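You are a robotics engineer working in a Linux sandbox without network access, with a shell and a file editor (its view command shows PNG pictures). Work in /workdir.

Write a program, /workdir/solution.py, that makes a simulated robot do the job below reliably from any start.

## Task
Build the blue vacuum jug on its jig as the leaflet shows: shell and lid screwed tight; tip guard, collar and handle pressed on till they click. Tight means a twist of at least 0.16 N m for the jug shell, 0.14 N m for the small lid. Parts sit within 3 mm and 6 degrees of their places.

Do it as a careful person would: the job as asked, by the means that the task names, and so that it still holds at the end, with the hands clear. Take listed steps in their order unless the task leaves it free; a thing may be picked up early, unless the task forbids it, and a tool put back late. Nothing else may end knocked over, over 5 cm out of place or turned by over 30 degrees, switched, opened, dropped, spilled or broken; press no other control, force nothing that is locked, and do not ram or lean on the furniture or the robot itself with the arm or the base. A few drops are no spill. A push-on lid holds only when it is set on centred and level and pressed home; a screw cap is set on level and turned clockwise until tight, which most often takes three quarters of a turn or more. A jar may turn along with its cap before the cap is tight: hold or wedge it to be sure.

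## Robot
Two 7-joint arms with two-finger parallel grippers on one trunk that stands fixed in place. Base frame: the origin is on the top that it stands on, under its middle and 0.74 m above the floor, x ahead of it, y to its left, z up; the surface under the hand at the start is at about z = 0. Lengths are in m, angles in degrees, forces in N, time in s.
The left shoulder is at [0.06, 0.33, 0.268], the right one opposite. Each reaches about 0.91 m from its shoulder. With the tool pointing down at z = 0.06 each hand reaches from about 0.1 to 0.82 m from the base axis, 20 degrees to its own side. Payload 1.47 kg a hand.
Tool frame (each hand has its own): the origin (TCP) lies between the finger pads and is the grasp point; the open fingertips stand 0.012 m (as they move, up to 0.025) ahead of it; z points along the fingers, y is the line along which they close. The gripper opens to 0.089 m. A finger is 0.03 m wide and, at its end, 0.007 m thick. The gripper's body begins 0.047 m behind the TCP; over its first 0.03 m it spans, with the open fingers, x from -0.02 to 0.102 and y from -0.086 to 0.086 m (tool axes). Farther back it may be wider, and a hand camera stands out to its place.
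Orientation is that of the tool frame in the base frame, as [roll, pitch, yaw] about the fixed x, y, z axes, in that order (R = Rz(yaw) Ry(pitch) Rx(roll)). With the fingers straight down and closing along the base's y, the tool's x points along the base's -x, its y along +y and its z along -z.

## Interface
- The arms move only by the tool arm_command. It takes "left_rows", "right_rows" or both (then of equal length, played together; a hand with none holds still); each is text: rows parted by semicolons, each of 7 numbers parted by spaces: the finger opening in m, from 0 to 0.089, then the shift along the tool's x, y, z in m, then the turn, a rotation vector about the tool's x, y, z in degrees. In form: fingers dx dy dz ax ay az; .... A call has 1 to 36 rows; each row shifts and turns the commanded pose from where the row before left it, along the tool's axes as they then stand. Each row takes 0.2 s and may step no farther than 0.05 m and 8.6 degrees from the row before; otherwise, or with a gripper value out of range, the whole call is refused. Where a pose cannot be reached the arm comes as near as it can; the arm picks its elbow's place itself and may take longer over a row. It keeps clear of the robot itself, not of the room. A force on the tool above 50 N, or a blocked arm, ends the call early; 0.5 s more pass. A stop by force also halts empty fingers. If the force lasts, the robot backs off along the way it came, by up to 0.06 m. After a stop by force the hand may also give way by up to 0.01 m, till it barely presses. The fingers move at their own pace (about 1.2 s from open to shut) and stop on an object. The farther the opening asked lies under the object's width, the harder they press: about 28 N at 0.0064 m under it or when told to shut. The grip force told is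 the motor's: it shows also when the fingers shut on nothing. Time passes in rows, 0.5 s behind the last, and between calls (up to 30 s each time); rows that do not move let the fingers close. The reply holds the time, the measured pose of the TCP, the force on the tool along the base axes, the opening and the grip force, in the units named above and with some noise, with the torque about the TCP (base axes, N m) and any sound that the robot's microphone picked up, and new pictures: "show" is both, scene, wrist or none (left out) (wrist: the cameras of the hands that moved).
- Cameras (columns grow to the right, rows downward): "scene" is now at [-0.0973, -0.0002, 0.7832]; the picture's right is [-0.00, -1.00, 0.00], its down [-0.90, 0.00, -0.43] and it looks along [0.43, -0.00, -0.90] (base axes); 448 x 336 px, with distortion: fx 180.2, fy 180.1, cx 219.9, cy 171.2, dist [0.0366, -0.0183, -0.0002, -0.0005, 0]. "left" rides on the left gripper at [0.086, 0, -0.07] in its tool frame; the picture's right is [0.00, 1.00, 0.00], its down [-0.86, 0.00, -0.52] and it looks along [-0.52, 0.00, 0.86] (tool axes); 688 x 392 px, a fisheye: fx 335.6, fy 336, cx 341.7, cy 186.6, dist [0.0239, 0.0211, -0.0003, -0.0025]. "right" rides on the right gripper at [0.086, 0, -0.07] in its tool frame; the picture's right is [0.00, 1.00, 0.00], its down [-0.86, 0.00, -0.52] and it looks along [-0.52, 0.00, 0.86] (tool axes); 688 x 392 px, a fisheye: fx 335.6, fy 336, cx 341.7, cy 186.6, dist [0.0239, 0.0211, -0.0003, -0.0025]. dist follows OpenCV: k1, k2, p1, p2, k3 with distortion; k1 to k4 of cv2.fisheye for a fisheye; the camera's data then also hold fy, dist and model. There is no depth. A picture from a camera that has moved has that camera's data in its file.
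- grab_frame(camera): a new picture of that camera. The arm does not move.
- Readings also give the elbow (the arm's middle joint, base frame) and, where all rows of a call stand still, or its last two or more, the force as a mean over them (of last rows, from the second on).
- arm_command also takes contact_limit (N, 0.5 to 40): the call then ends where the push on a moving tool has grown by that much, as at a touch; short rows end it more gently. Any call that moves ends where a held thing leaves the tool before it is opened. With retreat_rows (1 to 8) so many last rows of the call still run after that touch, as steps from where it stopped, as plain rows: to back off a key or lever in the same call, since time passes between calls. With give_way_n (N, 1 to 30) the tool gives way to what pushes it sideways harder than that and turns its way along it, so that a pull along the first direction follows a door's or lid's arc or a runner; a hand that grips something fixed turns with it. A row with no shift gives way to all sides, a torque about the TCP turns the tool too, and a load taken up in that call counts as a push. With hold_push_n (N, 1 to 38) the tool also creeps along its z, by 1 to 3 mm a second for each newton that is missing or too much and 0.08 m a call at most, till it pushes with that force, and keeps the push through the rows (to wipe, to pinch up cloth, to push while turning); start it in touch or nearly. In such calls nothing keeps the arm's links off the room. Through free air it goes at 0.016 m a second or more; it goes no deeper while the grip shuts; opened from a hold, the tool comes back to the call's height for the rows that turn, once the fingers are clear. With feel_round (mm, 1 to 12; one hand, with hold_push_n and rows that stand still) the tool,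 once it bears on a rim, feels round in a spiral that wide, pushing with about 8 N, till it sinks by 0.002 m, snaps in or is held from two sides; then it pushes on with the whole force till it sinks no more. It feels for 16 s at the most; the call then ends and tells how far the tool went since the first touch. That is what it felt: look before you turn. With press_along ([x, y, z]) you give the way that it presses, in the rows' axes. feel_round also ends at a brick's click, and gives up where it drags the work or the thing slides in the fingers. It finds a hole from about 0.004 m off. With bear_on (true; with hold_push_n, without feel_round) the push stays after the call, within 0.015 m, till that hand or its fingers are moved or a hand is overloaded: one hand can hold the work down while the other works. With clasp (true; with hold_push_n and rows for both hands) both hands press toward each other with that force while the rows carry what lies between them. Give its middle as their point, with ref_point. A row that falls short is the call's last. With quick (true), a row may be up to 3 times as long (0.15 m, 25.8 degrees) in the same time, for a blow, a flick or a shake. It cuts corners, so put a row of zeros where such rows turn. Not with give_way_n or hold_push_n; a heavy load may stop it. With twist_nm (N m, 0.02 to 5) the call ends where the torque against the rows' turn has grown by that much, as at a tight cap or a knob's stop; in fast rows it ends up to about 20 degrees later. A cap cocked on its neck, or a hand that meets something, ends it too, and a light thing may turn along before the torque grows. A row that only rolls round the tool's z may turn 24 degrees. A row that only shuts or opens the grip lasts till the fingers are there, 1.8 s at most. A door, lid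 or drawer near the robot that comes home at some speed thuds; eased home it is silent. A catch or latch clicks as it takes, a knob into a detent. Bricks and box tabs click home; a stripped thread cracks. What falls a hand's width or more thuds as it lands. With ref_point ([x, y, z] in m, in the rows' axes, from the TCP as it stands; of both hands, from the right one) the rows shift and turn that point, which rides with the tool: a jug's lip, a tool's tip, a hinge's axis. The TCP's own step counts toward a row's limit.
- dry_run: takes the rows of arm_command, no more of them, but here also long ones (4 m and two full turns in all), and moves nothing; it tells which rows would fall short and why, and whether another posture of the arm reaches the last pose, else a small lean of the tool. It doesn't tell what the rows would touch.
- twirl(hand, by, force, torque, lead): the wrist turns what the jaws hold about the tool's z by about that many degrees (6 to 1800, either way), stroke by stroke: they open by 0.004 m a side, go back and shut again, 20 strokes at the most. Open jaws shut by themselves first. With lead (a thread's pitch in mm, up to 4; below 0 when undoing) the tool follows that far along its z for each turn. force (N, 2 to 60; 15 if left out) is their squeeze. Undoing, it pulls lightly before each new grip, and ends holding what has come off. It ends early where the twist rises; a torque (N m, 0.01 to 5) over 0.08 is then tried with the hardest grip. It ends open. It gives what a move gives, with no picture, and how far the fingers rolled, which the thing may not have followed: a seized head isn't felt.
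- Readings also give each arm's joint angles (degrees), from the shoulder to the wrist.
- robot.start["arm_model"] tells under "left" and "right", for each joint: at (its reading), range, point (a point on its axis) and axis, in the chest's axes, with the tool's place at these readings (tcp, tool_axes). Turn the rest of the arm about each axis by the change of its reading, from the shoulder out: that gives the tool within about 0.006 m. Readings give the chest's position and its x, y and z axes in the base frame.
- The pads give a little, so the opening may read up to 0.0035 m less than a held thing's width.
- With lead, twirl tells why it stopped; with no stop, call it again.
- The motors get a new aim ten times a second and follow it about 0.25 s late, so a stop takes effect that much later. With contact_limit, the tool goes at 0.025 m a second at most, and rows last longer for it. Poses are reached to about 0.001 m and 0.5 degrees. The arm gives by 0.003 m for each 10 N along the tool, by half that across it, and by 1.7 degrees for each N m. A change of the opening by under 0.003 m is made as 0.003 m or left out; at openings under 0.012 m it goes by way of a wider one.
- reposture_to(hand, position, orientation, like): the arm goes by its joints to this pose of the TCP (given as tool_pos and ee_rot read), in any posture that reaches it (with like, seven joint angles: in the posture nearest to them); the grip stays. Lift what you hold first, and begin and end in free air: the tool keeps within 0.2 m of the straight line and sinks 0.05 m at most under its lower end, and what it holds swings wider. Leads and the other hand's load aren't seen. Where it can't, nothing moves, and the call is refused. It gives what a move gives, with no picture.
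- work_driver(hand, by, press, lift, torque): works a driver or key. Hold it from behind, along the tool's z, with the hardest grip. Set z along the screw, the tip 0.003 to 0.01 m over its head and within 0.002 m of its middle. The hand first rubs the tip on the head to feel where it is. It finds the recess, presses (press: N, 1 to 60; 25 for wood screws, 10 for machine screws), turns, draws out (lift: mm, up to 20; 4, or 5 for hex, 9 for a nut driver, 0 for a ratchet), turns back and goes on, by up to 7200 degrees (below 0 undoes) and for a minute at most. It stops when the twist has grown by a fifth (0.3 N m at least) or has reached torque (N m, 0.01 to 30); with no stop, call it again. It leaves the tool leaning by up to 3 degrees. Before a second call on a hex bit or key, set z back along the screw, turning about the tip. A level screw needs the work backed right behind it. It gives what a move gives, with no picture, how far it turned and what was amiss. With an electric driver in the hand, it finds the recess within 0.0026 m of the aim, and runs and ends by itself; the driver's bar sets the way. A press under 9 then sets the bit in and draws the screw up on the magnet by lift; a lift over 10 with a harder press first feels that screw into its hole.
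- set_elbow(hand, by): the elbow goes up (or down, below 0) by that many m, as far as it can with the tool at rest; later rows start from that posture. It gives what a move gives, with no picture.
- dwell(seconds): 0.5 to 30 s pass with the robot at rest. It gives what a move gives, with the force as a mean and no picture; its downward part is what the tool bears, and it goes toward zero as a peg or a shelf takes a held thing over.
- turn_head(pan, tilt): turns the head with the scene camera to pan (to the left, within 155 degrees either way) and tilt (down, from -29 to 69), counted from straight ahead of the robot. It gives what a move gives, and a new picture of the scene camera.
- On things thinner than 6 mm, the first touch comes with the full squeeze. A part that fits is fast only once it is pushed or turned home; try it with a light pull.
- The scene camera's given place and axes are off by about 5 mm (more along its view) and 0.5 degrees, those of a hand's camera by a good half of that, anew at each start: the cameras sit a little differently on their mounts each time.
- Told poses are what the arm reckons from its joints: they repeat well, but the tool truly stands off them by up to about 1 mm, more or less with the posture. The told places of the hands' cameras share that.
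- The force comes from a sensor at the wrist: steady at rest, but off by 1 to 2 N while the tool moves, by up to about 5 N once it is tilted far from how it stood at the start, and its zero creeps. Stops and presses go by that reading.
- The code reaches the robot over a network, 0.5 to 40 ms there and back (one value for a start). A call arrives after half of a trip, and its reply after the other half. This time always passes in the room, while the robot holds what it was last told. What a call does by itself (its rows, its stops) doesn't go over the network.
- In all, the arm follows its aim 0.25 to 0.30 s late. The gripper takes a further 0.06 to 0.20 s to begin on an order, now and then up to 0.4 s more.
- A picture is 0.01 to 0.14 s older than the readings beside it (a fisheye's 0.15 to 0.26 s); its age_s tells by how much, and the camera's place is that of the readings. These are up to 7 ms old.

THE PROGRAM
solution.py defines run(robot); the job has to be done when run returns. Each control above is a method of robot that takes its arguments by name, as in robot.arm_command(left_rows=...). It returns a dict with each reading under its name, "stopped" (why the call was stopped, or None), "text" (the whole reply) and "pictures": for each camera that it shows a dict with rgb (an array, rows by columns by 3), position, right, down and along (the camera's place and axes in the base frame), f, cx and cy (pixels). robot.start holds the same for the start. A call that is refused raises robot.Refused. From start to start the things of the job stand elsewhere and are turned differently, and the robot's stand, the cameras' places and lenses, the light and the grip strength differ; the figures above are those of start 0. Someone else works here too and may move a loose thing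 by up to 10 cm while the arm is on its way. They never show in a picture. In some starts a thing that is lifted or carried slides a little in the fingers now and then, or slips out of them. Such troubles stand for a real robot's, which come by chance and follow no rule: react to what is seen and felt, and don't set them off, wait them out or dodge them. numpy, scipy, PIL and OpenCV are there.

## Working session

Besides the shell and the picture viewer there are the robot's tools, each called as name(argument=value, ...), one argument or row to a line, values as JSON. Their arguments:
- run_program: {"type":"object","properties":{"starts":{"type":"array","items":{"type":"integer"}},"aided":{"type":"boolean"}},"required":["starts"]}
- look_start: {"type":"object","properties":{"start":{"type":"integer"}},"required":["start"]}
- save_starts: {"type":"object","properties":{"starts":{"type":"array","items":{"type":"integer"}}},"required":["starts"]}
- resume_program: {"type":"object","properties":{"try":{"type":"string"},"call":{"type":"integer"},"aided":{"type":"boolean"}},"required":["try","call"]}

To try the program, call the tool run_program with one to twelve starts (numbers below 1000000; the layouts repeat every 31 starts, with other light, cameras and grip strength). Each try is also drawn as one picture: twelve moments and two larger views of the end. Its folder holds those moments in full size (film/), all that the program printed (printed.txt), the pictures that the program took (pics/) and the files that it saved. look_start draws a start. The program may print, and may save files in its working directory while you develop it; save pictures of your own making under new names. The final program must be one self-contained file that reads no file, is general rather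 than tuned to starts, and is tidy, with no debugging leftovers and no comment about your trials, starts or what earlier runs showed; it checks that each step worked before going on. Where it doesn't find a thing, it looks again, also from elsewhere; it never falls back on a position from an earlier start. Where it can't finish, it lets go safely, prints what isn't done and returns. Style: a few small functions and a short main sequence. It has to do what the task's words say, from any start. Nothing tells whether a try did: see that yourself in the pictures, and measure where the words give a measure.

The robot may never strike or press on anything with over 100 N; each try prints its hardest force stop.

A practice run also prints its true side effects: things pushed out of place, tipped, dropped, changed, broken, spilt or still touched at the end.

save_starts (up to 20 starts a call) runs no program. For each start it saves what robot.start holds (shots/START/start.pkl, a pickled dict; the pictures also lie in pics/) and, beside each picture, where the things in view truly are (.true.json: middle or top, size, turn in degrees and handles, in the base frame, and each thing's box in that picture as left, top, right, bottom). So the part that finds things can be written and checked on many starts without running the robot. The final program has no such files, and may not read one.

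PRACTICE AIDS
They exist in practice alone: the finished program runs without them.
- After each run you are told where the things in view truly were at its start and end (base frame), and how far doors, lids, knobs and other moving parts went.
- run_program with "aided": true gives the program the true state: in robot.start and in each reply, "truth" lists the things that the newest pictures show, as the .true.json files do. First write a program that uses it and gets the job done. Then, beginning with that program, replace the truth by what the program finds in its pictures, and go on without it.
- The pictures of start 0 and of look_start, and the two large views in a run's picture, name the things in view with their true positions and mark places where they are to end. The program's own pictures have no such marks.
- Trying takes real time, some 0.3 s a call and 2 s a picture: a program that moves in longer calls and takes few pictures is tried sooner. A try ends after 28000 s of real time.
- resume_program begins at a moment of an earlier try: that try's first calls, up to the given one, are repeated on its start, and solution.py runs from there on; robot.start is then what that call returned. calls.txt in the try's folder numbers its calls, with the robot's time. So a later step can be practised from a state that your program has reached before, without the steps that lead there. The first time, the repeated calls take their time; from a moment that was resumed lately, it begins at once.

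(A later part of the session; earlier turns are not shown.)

```bash
cd /workdir && wc -l src/*.py && ls runs 2>/dev/null | tail -5; ls
```

```text
  213 src/1_geometry.py
  135 src/2_parts.py
  363 src/3_vision.py
  362 src/4_arms.py
  206 src/5_cell.py
  361 src/6_steps.py
  293 src/7_work.py
 1933 total
062_start181
062_start182
062_start183
062_start184
062_start185
build.sh
dev
e.sh
m1.png
m2.png
pics
runs
shots
solution.py
src
start0
tab.py
tab2.py
```

```bash
cd /workdir && cat src/1_geometry.py src/2_parts.py
```

```text
import contextlib
import itertools
import math
import warnings
from dataclasses import dataclass, field, replace
from functools import cached_property

import cv2
import numpy as np
from scipy.interpolate import PchipInterpolator
from scipy.sparse.csgraph import dijkstra
from scipy.spatial.transform import Rotation

warnings.filterwarnings("ignore", "Gimbal lock")

MM = 0.001
UP = np.array([0.0, 0.0, 1.0])
OPEN = 0.089
BENCH = np.array([(-0.04, 0.68), (-0.72, 0.84)])


class Trouble(Exception):
    """A step did not work out; the message says what was seen or felt."""


# ---------------------------------------------------------------- geometry

def turn(axis, degrees):
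    return Rotation.from_euler(axis, degrees, degrees=True).as_matrix()


def tool_down(yaw, lean=0.0):
    """Fingers down, camera toward `yaw`; with `lean` the fingers point away from the camera's side."""
    return turn("z", yaw) @ turn("y", lean) @ np.diag([1.0, -1.0, -1.0])


def heading(vector):
    return math.degrees(math.atan2(vector[1], vector[0]))


def wrap(degrees):
    return (degrees + 180.0) % 360.0 - 180.0


def norm(vectors):
    vectors = np.asarray(vectors, float)
    return np.sqrt(np.einsum("...i,...i", vectors, vectors))


@dataclass
class Pose:
    p: np.ndarray = (0, 0, 0)
    R: np.ndarray = field(default_factory=lambda: np.eye(3))

    def __post_init__(self):
        self.p = np.array(self.p, float)

    def __matmul__(self, other):
        return Pose(self.p + self.R @ other.p, self.R @ other.R)

    def inverse(self):
        return Pose(-self.R.T @ self.p, self.R.T)

    def apply(self, points):
        return np.asarray(points) @ self.R.T + self.p

    def shifted(self, by):
        return Pose(self.p + by, self.R)

    def backed(self, by):
        return self.shifted(-by * self.R[:, 2])

    def spun(self, degrees, about):
        """Turned about the vertical through the point `about`."""
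        spin = turn("z", degrees)
        return Pose(about + spin @ (self.p - about), spin @ self.R)

    @property
    def yaw(self):
        return heading(self.R[:, 0])

    @property
    def angle(self):
        return math.degrees(Rotation.from_matrix(self.R).magnitude())

    @property
    def tilt(self):
        return math.degrees(math.acos(np.clip(self.R[2, 2], -1, 1)))


def cylinder(pose, radius, low, high):
    """Distance function of a cylinder along the z axis of `pose`."""
    def distance(points):
        local = (points - pose.p) @ pose.R
        side = np.hypot(local[..., 0], local[..., 1]) - radius
        end = np.maximum(low - local[..., 2], local[..., 2] - high)
        return np.where((side > 0) & (end > 0), np.hypot(side, end), np.maximum(side, end))
    return distance


def polyhedron(pose, faces):
    """Distance function of the solid behind faces given as (normal x, y, z, offset)."""
    faces = np.array(faces, float)
    return lambda points: ((points - pose.p) @ pose.R @ faces[:, :3].T - faces[:, 3]).max(-1)


def nudged(pose, by):
    """The pose shifted (m) and turned (degrees) about its own origin, along and about the outer axes."""
    return Pose(pose.p + by[:3], Rotation.from_rotvec(by[3:], degrees=True).as_matrix() @ pose.R)


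def circle(radius, height, count):
    angles = np.arange(count) * 2 * math.pi / count
    return np.column_stack([radius * np.cos(angles), radius * np.sin(angles), np.full(count, height)])


def globe(count):
    """Directions spread evenly over the sphere."""
    heights, angles = np.linspace(-1, 1, 2 * count + 1)[1::2], 2.4 * np.arange(count)
    return np.column_stack([np.sqrt(1 - heights ** 2) * trig(angles) for trig in (np.cos, np.sin)] + [heights])


class Shape:
    """A body turned from a section of (radius, height) corners, with blocks added, and the edges that it shows:
    round rims (radius, height) and lines through points, or the `flank` lines from along its y. All are in mm."""

    CELL, MARGIN, SIDES = 0.25 * MM, 0.09, globe(200)

    def __init__(self, section=(), rims=(), blocks=(), lines=(), flank=()):
        self.section = np.array(section, float).reshape(-1, 2) * MM
        self.blocks = np.array(blocks, float).reshape(-1, 3, 2) * MM
        self.marks, self.flank = self.dotted(lines), self.dotted(flank)
        self.marks += [(p * MM, np.cross(UP, p) / r) for r, z in rims for p in circle(r, z, int(12 + 2 * r))]
        self.hulls = [np.array(list(itertools.product(*block))) for block in self.blocks]
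        self.hulls += [np.array([p for p, _ in self.marks])] if self.marks else []
        self.radius = max([*self.section[:, 0], *norm(np.vstack(self.hulls)[:, :2])])
        self.height = np.vstack(self.hulls)[:, 2].max()
        self.middle = self.height / 2 * UP
        if len(self.section):
            self.hulls.append(np.vstack([circle(r, z, 24) for r, z in self.section]))
            cells = np.round((self.section + [0, self.MARGIN]) / self.CELL).astype(np.int32)
            solid = cv2.fillPoly(np.zeros((cells.max(0) + int(self.MARGIN / self.CELL))[::-1], np.uint8), [cells], 1)
            outer, inner = (cv2.distanceTransform(m, cv2.DIST_L2, cv2.DIST_MASK_PRECISE) for m in (1 - solid, solid))
            self.table = (outer - inner) * self.CELL

    @staticmethod
    def steps(a, b):
        count = int(np.clip(norm(b - a) / 0.0025, 1, 30))
        return (np.arange(count) + 0.5) / count

    def dotted(self, lines):
        strokes = [(np.array(a) * MM, np.array(b) * MM) for line in lines for a, b in zip(line, line[1:])]
        return [(a + t * (b - a), (b - a) / norm(b - a)) for a, b in strokes for t in self.steps(a, b)]

    def distance(self, points):
        """Signed distance of points given in the body's own frame."""
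        least = np.full(points.shape[:-1], np.inf)
        if len(self.section):
            cell = np.stack([points[..., 2] + self.MARGIN, norm(points[..., :2])], -1) / self.CELL
            inside = np.clip(cell + 0.5, 0, np.array(self.table.shape) - 1).astype(int)
            least = self.table[inside[..., 0], inside[..., 1]] + np.maximum(0, norm(cell - inside) - 1) * self.CELL
        for block in self.blocks:
            beyond = np.maximum(block[:, 0] - points, points - block[:, 1])
            least = np.minimum(least, norm(np.maximum(beyond, 0)) + np.minimum(beyond.max(-1), 0))
        return least

    def at(self, pose):
        return lambda points: self.distance((points - pose.p) @ pose.R)

    def edges(self, eye):
        """Points and directions of the edges and of the outline as seen from `eye` (own frame)."""
        found = list(self.flank if self.flank and abs(eye[1]) > 0.5 * norm(eye - self.middle) else self.marks)
        for (r, z), side in zip(self.section, np.roll(self.section, -1, 0) - self.section):
            for t in self.steps(0, side) if side[1] > 0.3 * norm(side) and r > 0 else []:
                radius, height = r + t * side[0], z + t * side[1]
                cosine = (radius + side[0] / side[1] * (eye[2] - height)) / max(norm(eye[:2]), 1e-6)
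                for sign in (-1, 1) if abs(cosine) < 1 else ():
                    angle = math.atan2(eye[1], eye[0]) + sign * math.acos(cosine)
                    out = np.array([math.cos(angle), math.sin(angle), 0])
                    found.append((radius * out + height * UP, (side[0] * out + side[1] * UP) / norm(side)))
        return np.array(found).transpose(1, 0, 2)

    @cached_property
    def aspects(self):
        """For each of the SIDES, some of the edge points seen from it (about the middle) with their directions,
        and how many such points there are in all."""
        picks, counts = [], []
        for side in self.SIDES:
            eye = self.middle + 0.25 * side
            points, directions = self.edges(eye)
            shown = np.flatnonzero(~hidden(points, eye, [self.distance]))
            pick = shown[np.linspace(0, len(shown) - 1, 48).astype(int)]
            picks.append([points[pick] - self.middle, directions[pick]])
            counts.append(len(shown))
        return np.float32(picks), np.array(counts)

    def depth(self, turns):
        """How far the body reaches down from its middle, for each of the orientations."""
        return -(turns[..., 2, :] @ (np.vstack(self.hulls) - self.middle).T).min(-1)


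def hidden(points, eye, solids):
    """Which points have one of the solids between them and the eye."""
    blocked, lengths = np.zeros(len(points), bool), norm(eye - points)
    for solid in solids:
        rays, along = np.arange(len(points)), np.full(len(points), 1.2 * MM)
        while len(rays):
            gaps = solid(points[rays] + (eye - points[rays]) * (along / lengths[rays])[:, None])
            blocked[rays[gaps < -0.5 * MM]] = True
            along = along + np.maximum(gaps, 0.3 * MM + 0.02 * along)
            going = ~blocked[rays] & (along < lengths[rays] - 0.02)
            rays, along = rays[going], along[going]
    return blocked


# ---------------------------------------------------------------- the things on the bench

def smooth(*corners):
    """A rounded run of a section through the given (radius, height) corners."""
    radii, heights = np.array(corners, float).T
    steps = np.linspace(heights[0], heights[-1], int((heights[-1] - heights[0]) / 2))
    return list(zip(PchipInterpolator(heights, radii)(steps), steps))


def tube(inner, outer, height):
    section = [(inner, 0), (outer, 0), (outer, height), (inner, height)]
    return Shape(section, rims=section[1:])


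def oblong(x0, x1, half, z):
    return [(x1, -half, z), (x0, -half, z), (x0, half, z), (x1, half, z), (x1, -half, z)]


def bend(radius, y):
    """A line along the handle, from its upper end round its corner to its lower end."""
    corner = [(x - 7, y, z + 94) for x, z, _ in circle(radius, 0, 24)[6:13]]
    return [(27.2, y, 94 + radius), *corner, (-7 - radius, y, 15.3)]


def lying(height, tilt):
    return Pose([0, 0, height * MM], turn("y", tilt))


@dataclass(eq=False)
class Thing:
    """What a thing looks like. A tint is the log colour from above less the bench's, as brightness, blue and green;
    `sheen` widens it. `tumbled` lists other ways to rest than upright, each with its tint. `plain` is the least share
    of its edges that a picture of it shows, and `likely` the likeness that ends a hunt for it."""
    name: str
    shape: Shape
    tint: tuple
    sheen: float = 1.0
    tumbled: tuple = ()
    headings: range = range(1)
    plain: float = 0.55
    likely: float = 0.34
    reversible: bool = False

    @property
    def span(self):
        """How high it may stand, any way up."""
        return max(self.shape.height, min(2 * self.shape.radius, 0.09))

    def middle(self, pose):
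        return pose.apply(self.shape.middle)

    def least(self, pose):
        return self.plain * (0.73 if pose.tilt > 45 else 1)

    def settled(self, pose):
        """The plainest pose that looks like the given one: level and on the bench where it nearly is."""
        middle = self.middle(pose)
        if len(self.headings) == 1:
            axis = pose.R[:, 2] * (-1 if self.reversible and pose.tilt > 90 else 1)
            pose = Pose(R=turn("z", heading(axis)) @ turn("y", math.degrees(math.acos(axis[2]))))
        R = turn("z", pose.yaw) if pose.tilt < 3 else pose.R
        if middle[2] < self.shape.depth(R) + 2.5 * MM:
            middle[2] = self.shape.depth(R)
        return Pose(middle - R @ self.shape.middle, R)

    def solid(self, pose):
        if self is LEAFLET:
            return polyhedron(pose, [(-0.866, 0, 0.5, 0.004), (1, 0, 0, 0.2), (0, 1, 0, 0.217), (0, -1, 0, 0.217),
                                     (0, 0, 1, 0.27)])
        return self.shape.at(pose)


ANY_WAY, NEARLY = range(0, 360, 5), range(-9, 10, 3)
LEAFLET = Thing("leaflet", Shape(
    lines=[[(153, -210, 265), (0, -210, 0), (0, 210, 0), (153, 210, 265)]]), (0.3, 0.2, 0.03), sheen=2,
    headings=range(-12, 13, 4))
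JIG = Thing("jig", Shape(
    blocks=[[(-60, 60), (-60, 60), (0, 12)], [(-12, 12), (-82, 82), (0, 3)]],
    lines=[oblong(-60, 60, 60, 12)] + [[(y, x, z) for x, y, z in oblong(s * 82.3, s * 62, 12, 3)[:4]]
                                       for s in (-1, 1)]),
    (0.62, 0.39, 0.02), headings=range(-40, 41, 5))
CUP = Thing("cup", Shape(
    [(7, 0), (40.7, 0), (40.7, 33), (36.5, 33), (36.5, 12), (7, 12)],
    rims=[(40.7, 0), (40.7, 33), (36.5, 33)]), (-0.57, 0.44, 0), sheen=2, plain=0.5)
STAND = Thing("handle stand", Shape(
    blocks=[[(-37, 37), (-20, 20), (0, 4)], [(9.5, 23.4), (-7.8, 7.8), (0, 103)]],
    lines=[oblong(-36.8, 36.8, 20, 4)] + [[(x, y, 10), (x, y, 103)] for x in (9.5, 23.4) for y in (-7.8, 7.8)]),
    (-0.38, 0.36, -0.01), sheen=1.5, headings=ANY_WAY)
CAP = Thing("base cap", Shape(
    [(0, 0), (18, 0), (18, 7), (38, 7), (38, 0), (44, 0), (44, 12), (39.5, 12), (39.5, 20), (37.2, 20), (37.2, 10),
     (0, 10)], rims=[(44, 12), (39.5, 20.1), (37.2, 20.1), (37.2, 10.3), (42, 0), (38, 0), (18, 0), (13, 0)]),
    (0.29, 0.47, -0.05))
GUARD = Thing("tip guard", tube(4.8, 7.45, 11.1), (-0.36, -0.39, -0.28), sheen=3, plain=0.3, reversible=True)
CUSHION = Thing("cushion", tube(7.9, 18.1, 11.7), (-0.49, 0.35, -0.01), reversible=True)
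LINER = Thing("liner", Shape(
    [(0, 0), (3.5, 0), (3.5, 8), *smooth((24, 8), (29, 14), (34, 23), (34.8, 30), (34.8, 68), (31.8, 86), (26.2, 100),
                                         (19.2, 111)), (19.2, 135.8), (15.3, 135.8), (15.3, 100), (0, 100)],
    rims=[(19.2, 135.8), (15.3, 135.8)]),
    (-0.45, 0.54, -0.11), sheen=1.5, likely=0.18,
    tumbled=((lying(35.5, 92), (0.12, 0.41, -0.04)), (lying(26.5, 75.2), (0.12, 0.41, -0.04))))
GASKET = Thing("gasket", tube(14.6, 22.2, 11), (0.07, 0.22, 0), reversible=True)
SHELL = Thing("shell", Shape(
    [(42, 0), *smooth((44, 0), (44.2, 30), (43.4, 60), (41.2, 85), (36.8, 104), (30.3, 120.7)),
     (25.2, 120.7), (25.2, 136.4), (22.5, 136.4), (22.5, 117), (33, 104), (40, 60)],
    rims=[(44, 0), (41.8, 0), (30.3, 120.7), (25.2, 136.4), (22.5, 136.4)]),
    (-0.31, 0.77, 0.02), sheen=2, likely=0.2, tumbled=((lying(47.7, 93.6), (0.52, 0.69, 0.04)),))
RING = Thing("trim ring", Shape(
    [(26.3, 0), (31, 0), (31, 4.3), (26.3, 4.3)], rims=[(26.3, 4.3), (31, 4.3)]),
    (0.14, 0.07, -0.01), reversible=True)
COLLAR = Thing("collar", Shape(
    [(26, 0), (30.6, 0), (29.7, 8), (29.7, 35), (22.5, 35), (22.5, 14), (15.5, 14), (15.5, 11), (26, 11)],
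    rims=[(30.6, 0.2), (29.7, 35), (22.5, 35), (26, 0)],
    blocks=[[(-44, -28), (-7.8, 7.8), (12, 25)], [(20, 38), (-7, 7), (27, 36)]],
    lines=[[(25.4, -15.5, 35), (43.9, 0, 35.6), (25.4, 15.5, 35)], oblong(-44, -30, 7.9, 25.1)[:4],
           oblong(-40.7, -32.5, 4.1, 25.1)]), (-0.14, 0.38, -0.05), headings=ANY_WAY)
HANDLE = Thing("handle", Shape(
    blocks=[[(-16, 27), (-6.5, 6.5), (105.5, 114)], [(-26, -19), (-6.5, 6.5), (15, 106)],
            [(16, 23.5), (-4, 4), (94, 104)]],
    lines=[[(27.3, y, 110.8), (-7.8, y, 110.8), (-19.5, y, 105.9), (-24.4, y, 94.2), (-24.4, y, 16)]
           for y in (-7.45, 7.45)] + [[(x, -6, z), (x, 6, z)] for x, z in ((27.3, 114.1), (-26.3, 16))],
    flank=[bend(19.9, y) + bend(12.1, y)[::-1] + bend(19.9, y)[:1] for y in (-6.6, 6.6)]
    + [[(16, y, 105), (16, y, 95), (24, y, 95), (24, y, 105)] for y in (-4, 4)]),
    (-0.38, 0.36, -0.01), headings=ANY_WAY, likely=0.27)
STRAINER = Thing("strainer", Shape(
    [(0, 0), (13, 0), (14, 40), (21.2, 40), (21.2, 42), (12.5, 42), (12, 2), (0, 2)],
    rims=[(13, 0), (21.2, 42), (12.5, 42)]), (-0.3, -0.4, 0.17), sheen=4)
LID = Thing("lid", Shape(
    [(0, 0), (21, 0), (21, 13), (30.1, 13), (30.1, 25), (0, 25)], rims=[(30.1, 14.5), (30.1, 25.1), (20, 0)],
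    blocks=[[(-44, 3), (-7, 7), (25, 27)], [(-44, -30), (-7, 7), (27, 31)]],
    lines=[[(-40, -7, 31.3), (3.7, -7, 27), (3.7, 7, 27), (-40, 7, 31.3)], [(-44.3, -3, 31.3), (-44.3, 3, 31.3)]]),
    (0.67, 0.57, 0.02), headings=ANY_WAY)
ON_STAND = Pose([-3.8 * MM, 0, 0])
HOLDERS = {LINER: (CUP, Pose(4.5 * MM * UP)), HANDLE: (STAND, ON_STAND)}
```

```bash
cd /workdir && cat src/3_vision.py
```

```text
# ---------------------------------------------------------------- seeing

TINT_AXES = np.array([[1 / 3, -1, -0.5], [1 / 3, 0, 1], [1 / 3, 1, -0.5]])


def sample(image, pixels):
    if not pixels.size:
        return np.zeros(pixels.shape[:-1] + image.shape[2:])
    grid = pixels.astype(np.float32).reshape(-1, pixels.shape[-2], 2)
    return cv2.remap(image, grid, None, cv2.INTER_LINEAR).reshape(pixels.shape[:-1] + image.shape[2:])


def square(reach, step):
    """Level shifts that fill a square."""
    steps = np.arange(-math.ceil(reach / step), math.ceil(reach / step) + 1) * step
    return np.array(list(itertools.product(steps, steps, [0])))


def bench_grid(spans, level, cell):
    x, y = (np.arange(low, high, cell) for low, high in spans)
    return np.stack(np.broadcast_arrays(x[:, None], y, level), -1)


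def edge_field(tone, floor):
    """Per pixel: the edge's direction as a doubled-angle vector of length 0 to 1, and its contrast."""
    smooth = cv2.GaussianBlur(tone, (0, 0), 0.7)
    gx, gy = cv2.Sobel(smooth, -1, 1, 0) / 8, cv2.Sobel(smooth, -1, 0, 1) / 8
    power = (gx * gx + gy * gy).sum(2)
    scale = power + max(floor ** 2, 6 * np.median(power[power > 0]))
    return np.dstack([(gx * gx - gy * gy).sum(2) / scale, 2 * (gx * gy).sum(2) / scale, np.sqrt(power)])


def adjust(misfit, count):
    """Robust least squares for `count` unknowns, each in units of its expected spread around zero."""
    x = np.zeros(count)
    for scale in (20, 5, 2, 1, 0.5, 0.5, 0.5):
        errors = misfit(x)
        J = np.array([misfit(x + 0.01 * step) - errors for step in np.eye(count)]) / 0.01
        weighted = J / (1 + (errors / scale) ** 2)
        x -= np.linalg.solve(weighted @ J.T + np.eye(count), weighted @ errors + x)
    return x


class View:
    """A hand camera's picture, with the camera's pose and the solids that are in its way."""

    def __init__(self, picture, mount, blinds):
        axes = np.array([picture[name] for name in ("right", "down", "along")]).T
        self.told = Pose(picture["position"], Rotation.from_matrix(axes).as_matrix())
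        self.pose, self.blinds = self.told @ mount, blinds
        self.focal, self.middle = np.array([picture["f"], picture["fy"]]), np.array([picture["cx"], picture["cy"]])
        self.lens = [*picture["dist"][::-1], 1]
        self.tone = np.log(picture["rgb"].astype(np.float32) + 15)
        self.field = edge_field(self.tone, 0.025)
        self.free = np.pad(np.ones(np.array(self.tone.shape[:2]) - 8, np.float32), 4)

    def project(self, points, camera=None):
        local = (points - (camera or self.pose).p) @ (camera or self.pose).R
        off = norm(local[..., :2]) + 1e-9
        angle = np.arctan2(off, local[..., 2])
        bent = angle * np.polyval(self.lens, np.minimum(angle, 1.3) ** 2)
        return local[..., :2] * (bent / off)[..., None] * self.focal + self.middle

    def covers(self, pixels):
        return sample(self.free, pixels) > 0.5

    def claim(self, shape, pose):
        """Leave the pixels of a known thing out of all later searches."""
        for hull in shape.hulls:
            corners = cv2.convexHull(np.clip(self.project(pose.apply(hull)), -1e4, 1e4).round().astype(np.int32))
            cv2.fillConvexPoly(self.free, corners, 0)
            cv2.polylines(self.free, [corners], True, 0, 2)

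    def discount(self, shape, pose):
        """Leave just the edges of a known thing out, for something may lie on it."""
        points, directions, _ = self.outline(shape, pose)
        ends = self.project(points[:, None] + [[-1.7 * MM], [1.7 * MM]] * directions[:, None])
        cv2.polylines(self.free, list(ends.round().astype(np.int32)), False, 0, 4)

    def trace(self, points, directions):
        """The pixels of edge points, and the edges' normals in the picture."""
        pixels = self.project(points)
        along = self.project(points + MM * directions) - pixels
        return pixels, along[..., ::-1] * [1, -1] / norm(along)[..., None]

    def outline(self, shape, pose):
        """Points and directions of the shape's edges that this picture should show, and what share of all they are."""
        points, directions = shape.edges(pose.inverse().apply(self.pose.p))
        points, directions = pose.apply(points), directions @ pose.R.T
        facing = ~hidden(points, self.pose.p, [shape.at(pose)])
        shown = facing & self.covers(self.project(points)) & ~hidden(points, self.pose.p, self.blinds)
        return points[shown], directions[shown], shown.sum() / max(facing.sum(), 1)

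    def evidence(self, pixels, normals):
        """How clearly an edge with the given normal runs through each pixel (-1 to 1), and its contrast."""
        field_here = sample(self.field, pixels)
        nx, ny = normals[..., 0], normals[..., 1]
        return field_here[..., 0] * (nx * nx - ny * ny) + field_here[..., 1] * 2 * nx * ny, field_here[..., 2]

    def match(self, pixels, normals, reach):
        """For each pixel, how far along its normal the nearest edge lies (nan beyond `reach`)."""
        offsets = np.arange(-reach - 0.5, reach + 0.6, 0.5)
        clear, contrast = self.evidence(pixels[:, None] + offsets[:, None] * normals[:, None], normals[:, None])
        before, here, after = contrast[:, :-2], contrast[:, 1:-1], contrast[:, 2:]
        peak = (here > before) & (here >= after) & (clear[:, 1:-1] > 0.3)
        exact = offsets[1:-1] + 0.25 * (before - after) / np.minimum(before - 2 * here + after, -1e-9)
        nearest = np.where(peak, abs(exact), np.inf).argmin(1)
        return np.where(peak.any(1), exact[np.arange(len(pixels)), nearest], np.nan)

    def misfit(self, shape, pose, reach):
        """A function that tells how far the edges seen lie from the shape's, for another pose of it or the camera."""
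        points, directions, _ = self.outline(shape, pose)
        pixels, normals = self.trace(points, directions)
        seen = pixels + self.match(pixels, normals, reach)[:, None] * normals
        points, normals, seen = (a[np.isfinite(seen[:, 0])] for a in (pose.inverse().apply(points), normals, seen))
        return lambda other, camera=None: ((self.project(other.apply(points), camera) - seen) * normals).sum(1)

    def agreement(self, shape, pose, sight=0.25):
        """The share of the shape's edges that the picture shows in place; nan if under `sight` of them are in view."""
        points, directions, shown = self.outline(shape, pose)
        return (abs(self.match(*self.trace(points, directions), 1.5)) < 1).mean() if shown > sight else math.nan

    def slide(self, shape, poses, shifts):
        """The one of the poses, moved by the one of the shifts, that lays the shape's edges best on the picture's."""
        best, found = -math.inf, poses[0]
        for pose in poses:
            points, directions, _ = self.outline(shape, pose)
            if len(points):
                scores = self.evidence(*self.trace(points + shifts[:, None], directions))[0].mean(1)
                if scores.max() > best:
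                    best, found = scores.max(), pose.shifted(shifts[scores.argmax()])
        return found

    def fit(self, shape, pose, play, frame=None):
        """Fit the pose to the nearest edges; `play` is how far it may shift along and turn about the frame's axes."""
        frame = frame or Pose(pose.p)
        local = frame.inverse() @ pose

        def moved(x):
            return frame @ nudged(Pose([0, 0, 0]), play * x) @ local

        for reach in (3, 2, 1.5):
            misfit = self.misfit(shape, pose, reach)
            pose = moved(adjust(lambda x: misfit(moved(x)), 6))
        return pose

    @cached_property
    def gaps(self):
        """For each of twelve directions, how far each pixel is from an edge that runs that way; nan if not free."""
        plain = [np.uint8(self.field[..., :2] @ way[:2] * self.free < 0.6) for way in circle(1, 0, 12)]
        return np.where(self.free, [cv2.distanceTransform(mask, cv2.DIST_L2, 3) for mask in plain], np.nan)

    def likeness(self, shape, middles, turns, slack):
        """For many poses at once, how much of the shape's edges lies within about `slack` of the picture's."""
        picks, counts = shape.aspects
        eyes = np.einsum("nij,ni->nj", turns, self.pose.p - middles)
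        sides = (eyes @ shape.SIDES.T).argmax(1)
        points, directions = (picks[sides] @ turns.transpose(0, 2, 1)[:, None]).transpose(1, 0, 2, 3)
        pixels, normals = self.trace(points + middles[:, None], directions)
        ways = np.round(np.arctan2(normals[..., 1], normals[..., 0]) * 12 / math.pi).astype(int) % 12
        x, y = np.clip(pixels + 0.5, 0, np.array(self.free.shape[::-1]) - 1).astype(int).transpose(2, 0, 1)
        far = self.gaps[ways, y, x] * (norm(eyes) / self.focal[0] / slack)[:, None]
        return np.nan_to_num(1 / (1 + far * far) - 0.3).mean(1) * np.sqrt(counts[sides] / counts.max())

    def locate(self, thing, pose, reach, spins=None):
        """The pose of a thing at rest within `reach` of the given one and turned from it by about one of the spins."""
        spins = spins or (NEARLY if pose.tilt > 8 else thing.headings)
        pixel = norm(thing.middle(pose) - self.pose.p) / self.focal[0]
        pose = self.slide(thing.shape, [pose], square(reach, pixel))
        pose = self.slide(thing.shape, [pose.spun(s, thing.middle(pose)) for s in spins], square(5 * pixel, pixel))
        return self.fit(thing.shape, pose, np.array([3 * MM, 3 * MM, 0.3 * MM, 0, 0, 3 * (len(spins) > 1)]))

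    def plan(self, level, cell):
        """The picture laid onto the level plane at that height: cell centres, log colours and what is in sight."""
        coarse = bench_grid(BENCH, level, 0.012)
        shown = self.covers(self.project(coarse))
        shown[shown] = ~hidden(coarse[shown], self.pose.p, self.blinds)
        covered = np.vstack([coarse[shown], self.pose.p])[:, :2]
        places = bench_grid(np.array([covered.min(0) - 0.012, covered.max(0) + 0.012]).T, level, cell)
        pixels = self.project(places)
        clear = self.covers(pixels) & (sample(np.float32(shown), (places[..., 1::-1] - BENCH[::-1, 0]) / 0.012) > 0)
        blur = 0.4 * cell * self.focal[0] / (self.pose.p[2] - level)
        return places, sample(cv2.GaussianBlur(self.tone, (0, 0), blur), pixels), clear

    @cached_property
    def bench_tone(self):
        _, tones, clear = self.plan(0, 0.01)
        return np.median(tones[clear], 0)

    def guesses(self, thing, rest, tint):
        """(score, pose) for the places where the thing, resting that way, matches the picture in outline and tint."""
        eye = rest.inverse().apply(3 * UP)
        points, directions = thing.shape.edges(eye)
        shown = ~hidden(points, eye, [thing.shape.distance]) & (abs(directions @ rest.R[2]) < 0.7)
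        points, directions = rest.apply(points[shown]), directions[shown] @ rest.R.T
        level = np.percentile(points[:, 2], 70 - rest.tilt / 3)
        near = abs(points[:, 2] - level) < 0.012 + rest.tilt / 5000
        middle = (points[near].min(0) + points[near].max(0)) / 2 * [1, 1, 0] * (rest.tilt > 0)
        points, directions = points[near] - middle, directions[near]
        size = np.median(norm(points[:, :2]))
        headings = ANY_WAY[::2] if rest.tilt else [0] if len(thing.shape.section) else thing.headings
        cell = max(0.0015, size / (12 if len(headings) > 1 else 20))
        places, tones, clear = self.plan(level, cell)
        edges = cv2.split(edge_field(tones, 0.04) * clear[..., None])
        half = int(norm(points[:, :2]).max() / cell) + 2
        spins, maps = [turn("z", degrees) for degrees in headings], []
        for spin in spins:
            dx, dy = spin[:2] @ directions.T
            kernels = np.zeros((2 * half + 1, 2 * half + 1, 2), np.float32)
            np.add.at(kernels, tuple(np.round(spin[:2] @ points.T / cell).astype(int) + half),
                      np.column_stack([dx * dx - dy * dy, -2 * dx * dy]) / len(points))
            maps.append(sum(cv2.filter2D(edges[k], -1, kernels[..., k]) for k in (0, 1)))
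        tints = (cv2.GaussianBlur(tones, (0, 0), 0.5 * size / cell) - self.bench_tone) @ TINT_AXES
        unlike = np.maximum(0, abs(tints - tint) - np.array([0.3, 0.06, 0.03]) * thing.sheen) @ [0.5, 2, 4]
        scores, found = np.max(maps, 0) - unlike, []
        for _ in range(3):
            best = np.unravel_index(scores.argmax(), scores.shape)
            spin = spins[np.argmax([m[best] for m in maps])]
            found.append((scores[best], Pose(places[best] * [1, 1, 0] - spin @ middle, spin) @ rest))
            scores[norm(places - places[best]) < 0.025] = -1
        return found


class Sighting:
    """Stands in for a shape, with just the edges that one picture showed of it, and just where it showed them.
    Long edges are thinned out, so that no direction outweighs the others."""

    def __init__(self, view, shape, pose):
        points, directions, _ = view.outline(shape, pose)
        pixels, normals = view.trace(points, directions)
        across = np.cross(points - view.pose.p, directions) / 100
        share = view.match(pixels, normals, 3) / ((view.project(points + across) - pixels) * normals).sum(1)
        points = pose.inverse().apply(points + share[:, None] * across)
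        ways = np.round(np.arctan2(*normals.T) * 4 / math.pi) % 4
        groups = [np.flatnonzero(np.isfinite(share) & (ways == way)) for way in range(4)]
        most = max(16, np.sort([len(group) for group in groups])[2])
        picks = np.concatenate([group[::math.ceil(len(group) / most) or 1] for group in groups])
        self.seen = np.array([points, directions @ pose.R])[:, picks]

    def edges(self, eye):
        return self.seen

    def at(self, pose):
        return lambda points: np.ones(len(points))


def confirm(thing, pose, views):
    """How well the views, two at least, agree on a thing near that pose, and its pose in the best of them."""
    poses = [view.locate(thing, pose, 0.010) for view in views]
    shares = np.array([view.agreement(thing.shape, seen) for view, seen in zip(views, poses)])
    weights = np.isfinite(shares) / norm([view.pose.p - pose.p for view in views]) ** 3
    if np.count_nonzero(weights) < 2:
        return 0, pose
    return np.nansum(shares * weights) / weights.sum(), poses[np.nanargmax(shares * weights)]


def find(thing, views, hints=()):
    """The pose of a thing on the bench if the views agree on it, else None. `hints` are poses worth a try."""
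    guesses = [(score, pose, view) for view in views for rest, tint in ((Pose([0, 0, 0]), thing.tint), *thing.tumbled)
               for score, pose in view.guesses(thing, rest, tint) if score > 0.35]
    guesses = sorted(guesses, key=lambda guess: -guess[0])[:8] + [(0.6, h, view) for h in hints for view in views]
    best, found = 0, None
    for score, pose, view in guesses:
        if score / 2 + 1 < best or (found and norm(pose.p - found.p) < 0.008):
            continue
        pose = view.locate(thing, pose, 0.004 + thing.shape.radius / 6)
        if view.agreement(thing.shape, pose) > 0.8 * thing.least(pose):
            share, pose = confirm(thing, pose, views)
            if share > thing.least(pose) and score / 2 + share > best:
                best, found = score / 2 + share, pose
    return found


def scatter(thing, low, high, count, rng):
    """Middles and orientations for a thing whose lowest point is somewhere in a box, most of them much like a rest."""
    def shaken(turns):
        return Rotation.from_rotvec(rng.normal(0, 0.2, (len(turns), 3))).as_matrix() @ turns

    pool = Rotation.random(1200, rng).as_matrix()
    for start in range(0, 1200, 100):
        other = shaken(pool[start:])
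        lower = thing.shape.depth(other) < thing.shape.depth(pool[start:])
        pool[start:][lower] = other[lower]
    pool[::8] = np.eye(3)
    picks, places = rng.integers(1200, size=count), rng.uniform(low, high, (count, 3))
    places[::2, 2] = low[2]
    spins = Rotation.from_rotvec(np.outer(rng.uniform(0, 2 * math.pi, count), UP)).as_matrix()
    return places + np.outer(thing.shape.depth(pool)[picks], UP), spins @ pool[picks]


def hunt(thing, views, low, high):
    """The likeliest poses of a thing that may lie any way up in a box: random ones, bettered in ever smaller steps."""
    def score(middles, turns, slack):
        return sum(view.likeness(shape, middles, turns, max(slack * size, 0.6 * MM)) for view in views)

    shape, rng = thing.shape, np.random.default_rng(0)
    size = np.median(norm(np.vstack(shape.hulls) - shape.middle))
    batches = [scatter(thing, low, high, 5000, rng) for _ in range(4 + int(np.prod((high - low)[:2]) / size ** 2 / 40))]
    scores = np.concatenate([score(*batch, 0.2) for batch in batches])
    middles, turns = (np.concatenate(part) for part in zip(*batches))
    for count, spread in zip(np.geomspace(400, 6, 24).astype(int), np.geomspace(0.2, 0.03, 24)):
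        order = np.argsort(-scores)[:5000]
        kinds = np.round(np.hstack([middles / size, turns[:, :, 2]])[order] * 2)
        best = order[np.sort(np.unique(kinds, axis=0, return_index=True)[1])[:count]]
        steps = rng.normal(0, spread, (len(best), 2000 // count, 6)) * (np.arange(2000 // count) > 0)[:, None]
        middles = (middles[best, None] + 0.7 * size * steps[..., :3]).reshape(-1, 3)
        turns = Rotation.from_rotvec(steps[..., 3:].reshape(-1, 3)).as_matrix() @ turns[best].repeat(2000 // count, 0)
        middles[:, 2] = np.maximum(middles[:, 2], shape.depth(turns))
        scores = score(middles, turns, spread)
        keep = scores.reshape(len(best), -1).argmax(1) + np.arange(len(best)) * (2000 // count)
        middles, turns, scores = middles[keep], turns[keep], scores[keep]
    return [Pose(middle - R @ shape.middle, R) for middle, R in zip(middles, turns)]


def fit_all(shape, pose, views):
    """Fit all six freedoms of the pose to the nearest edges in all views."""
    def moved(x):
        return nudged(pose @ Pose(shape.middle), x * [2 * MM, 2 * MM, 2 * MM, 3, 3, 3]) @ Pose(-shape.middle)

    for reach in (3, 2, 1.5):
        misfits = [view.misfit(shape, pose, reach) for view in views]
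        pose = moved(adjust(lambda x: np.concatenate([misfit(moved(x)) for misfit in misfits]), 6))
    return pose


def agreed(thing, pose, views):
    """How far the views, on the whole, show the thing's edges in place."""
    shares = np.array([view.agreement(thing.shape, pose, 0.15) for view in views])
    return shares[np.isfinite(shares)].mean() if np.isfinite(shares).any() else 0


def rating(thing, pose, views, solids):
    """The likeness of the thing at that pose; nothing if it would stand in a solid or its edges are not there."""
    points = pose.apply(np.vstack(thing.shape.hulls))
    if np.percentile(np.min([solid(points) for solid in solids], 0), 5) < -2.5 * MM:
        return 0
    likeness = np.mean([view.likeness(thing.shape, thing.middle(pose)[None], pose.R[None], 0.8 * MM) for view in views])
    return likeness * (agreed(thing, pose, views) > 0.4)


def calibrate(views, jig):
    """The camera's offset on its mount and the jig's pose, from one hand's views of the jig."""
    def state(x):
        return (nudged(Pose([0, 0, 0]), x[:6] * [3 * MM, 3 * MM, 5 * MM, 0.3, 0.3, 0.3]),
                nudged(jig, x[6:] * [5 * MM, 5 * MM, 0.5 * MM, 0.1, 0.1, 1]))

    def errors(x):
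        mount, pose = state(x)
        return np.concatenate([misfit(pose, view.told @ mount) for misfit, view in zip(misfits, views)])

    loose = np.array([3 * MM, 3 * MM, 6 * MM, 0.5, 0.5, 1])
    poses = [view.fit(JIG.shape, view.locate(JIG, jig, 0.014, range(-3, 4)), loose) for view in views]
    misfits = [view.misfit(JIG.shape, pose, 1.5) for view, pose in zip(views, poses)]
    for reach in (3, 2, 1.5):
        mount, pose = state(adjust(errors, 12))
        for view in views:
            view.pose = view.told @ mount
        misfits = [view.misfit(JIG.shape, pose, reach) for view in views]
    if not np.nanmedian([view.agreement(JIG.shape, pose) for view in views]) > 0.4:
        raise Trouble("the pictures of the jig do not agree with each other")
    return mount, Pose(pose.p * [1, 1, 0], turn("z", pose.yaw))
```

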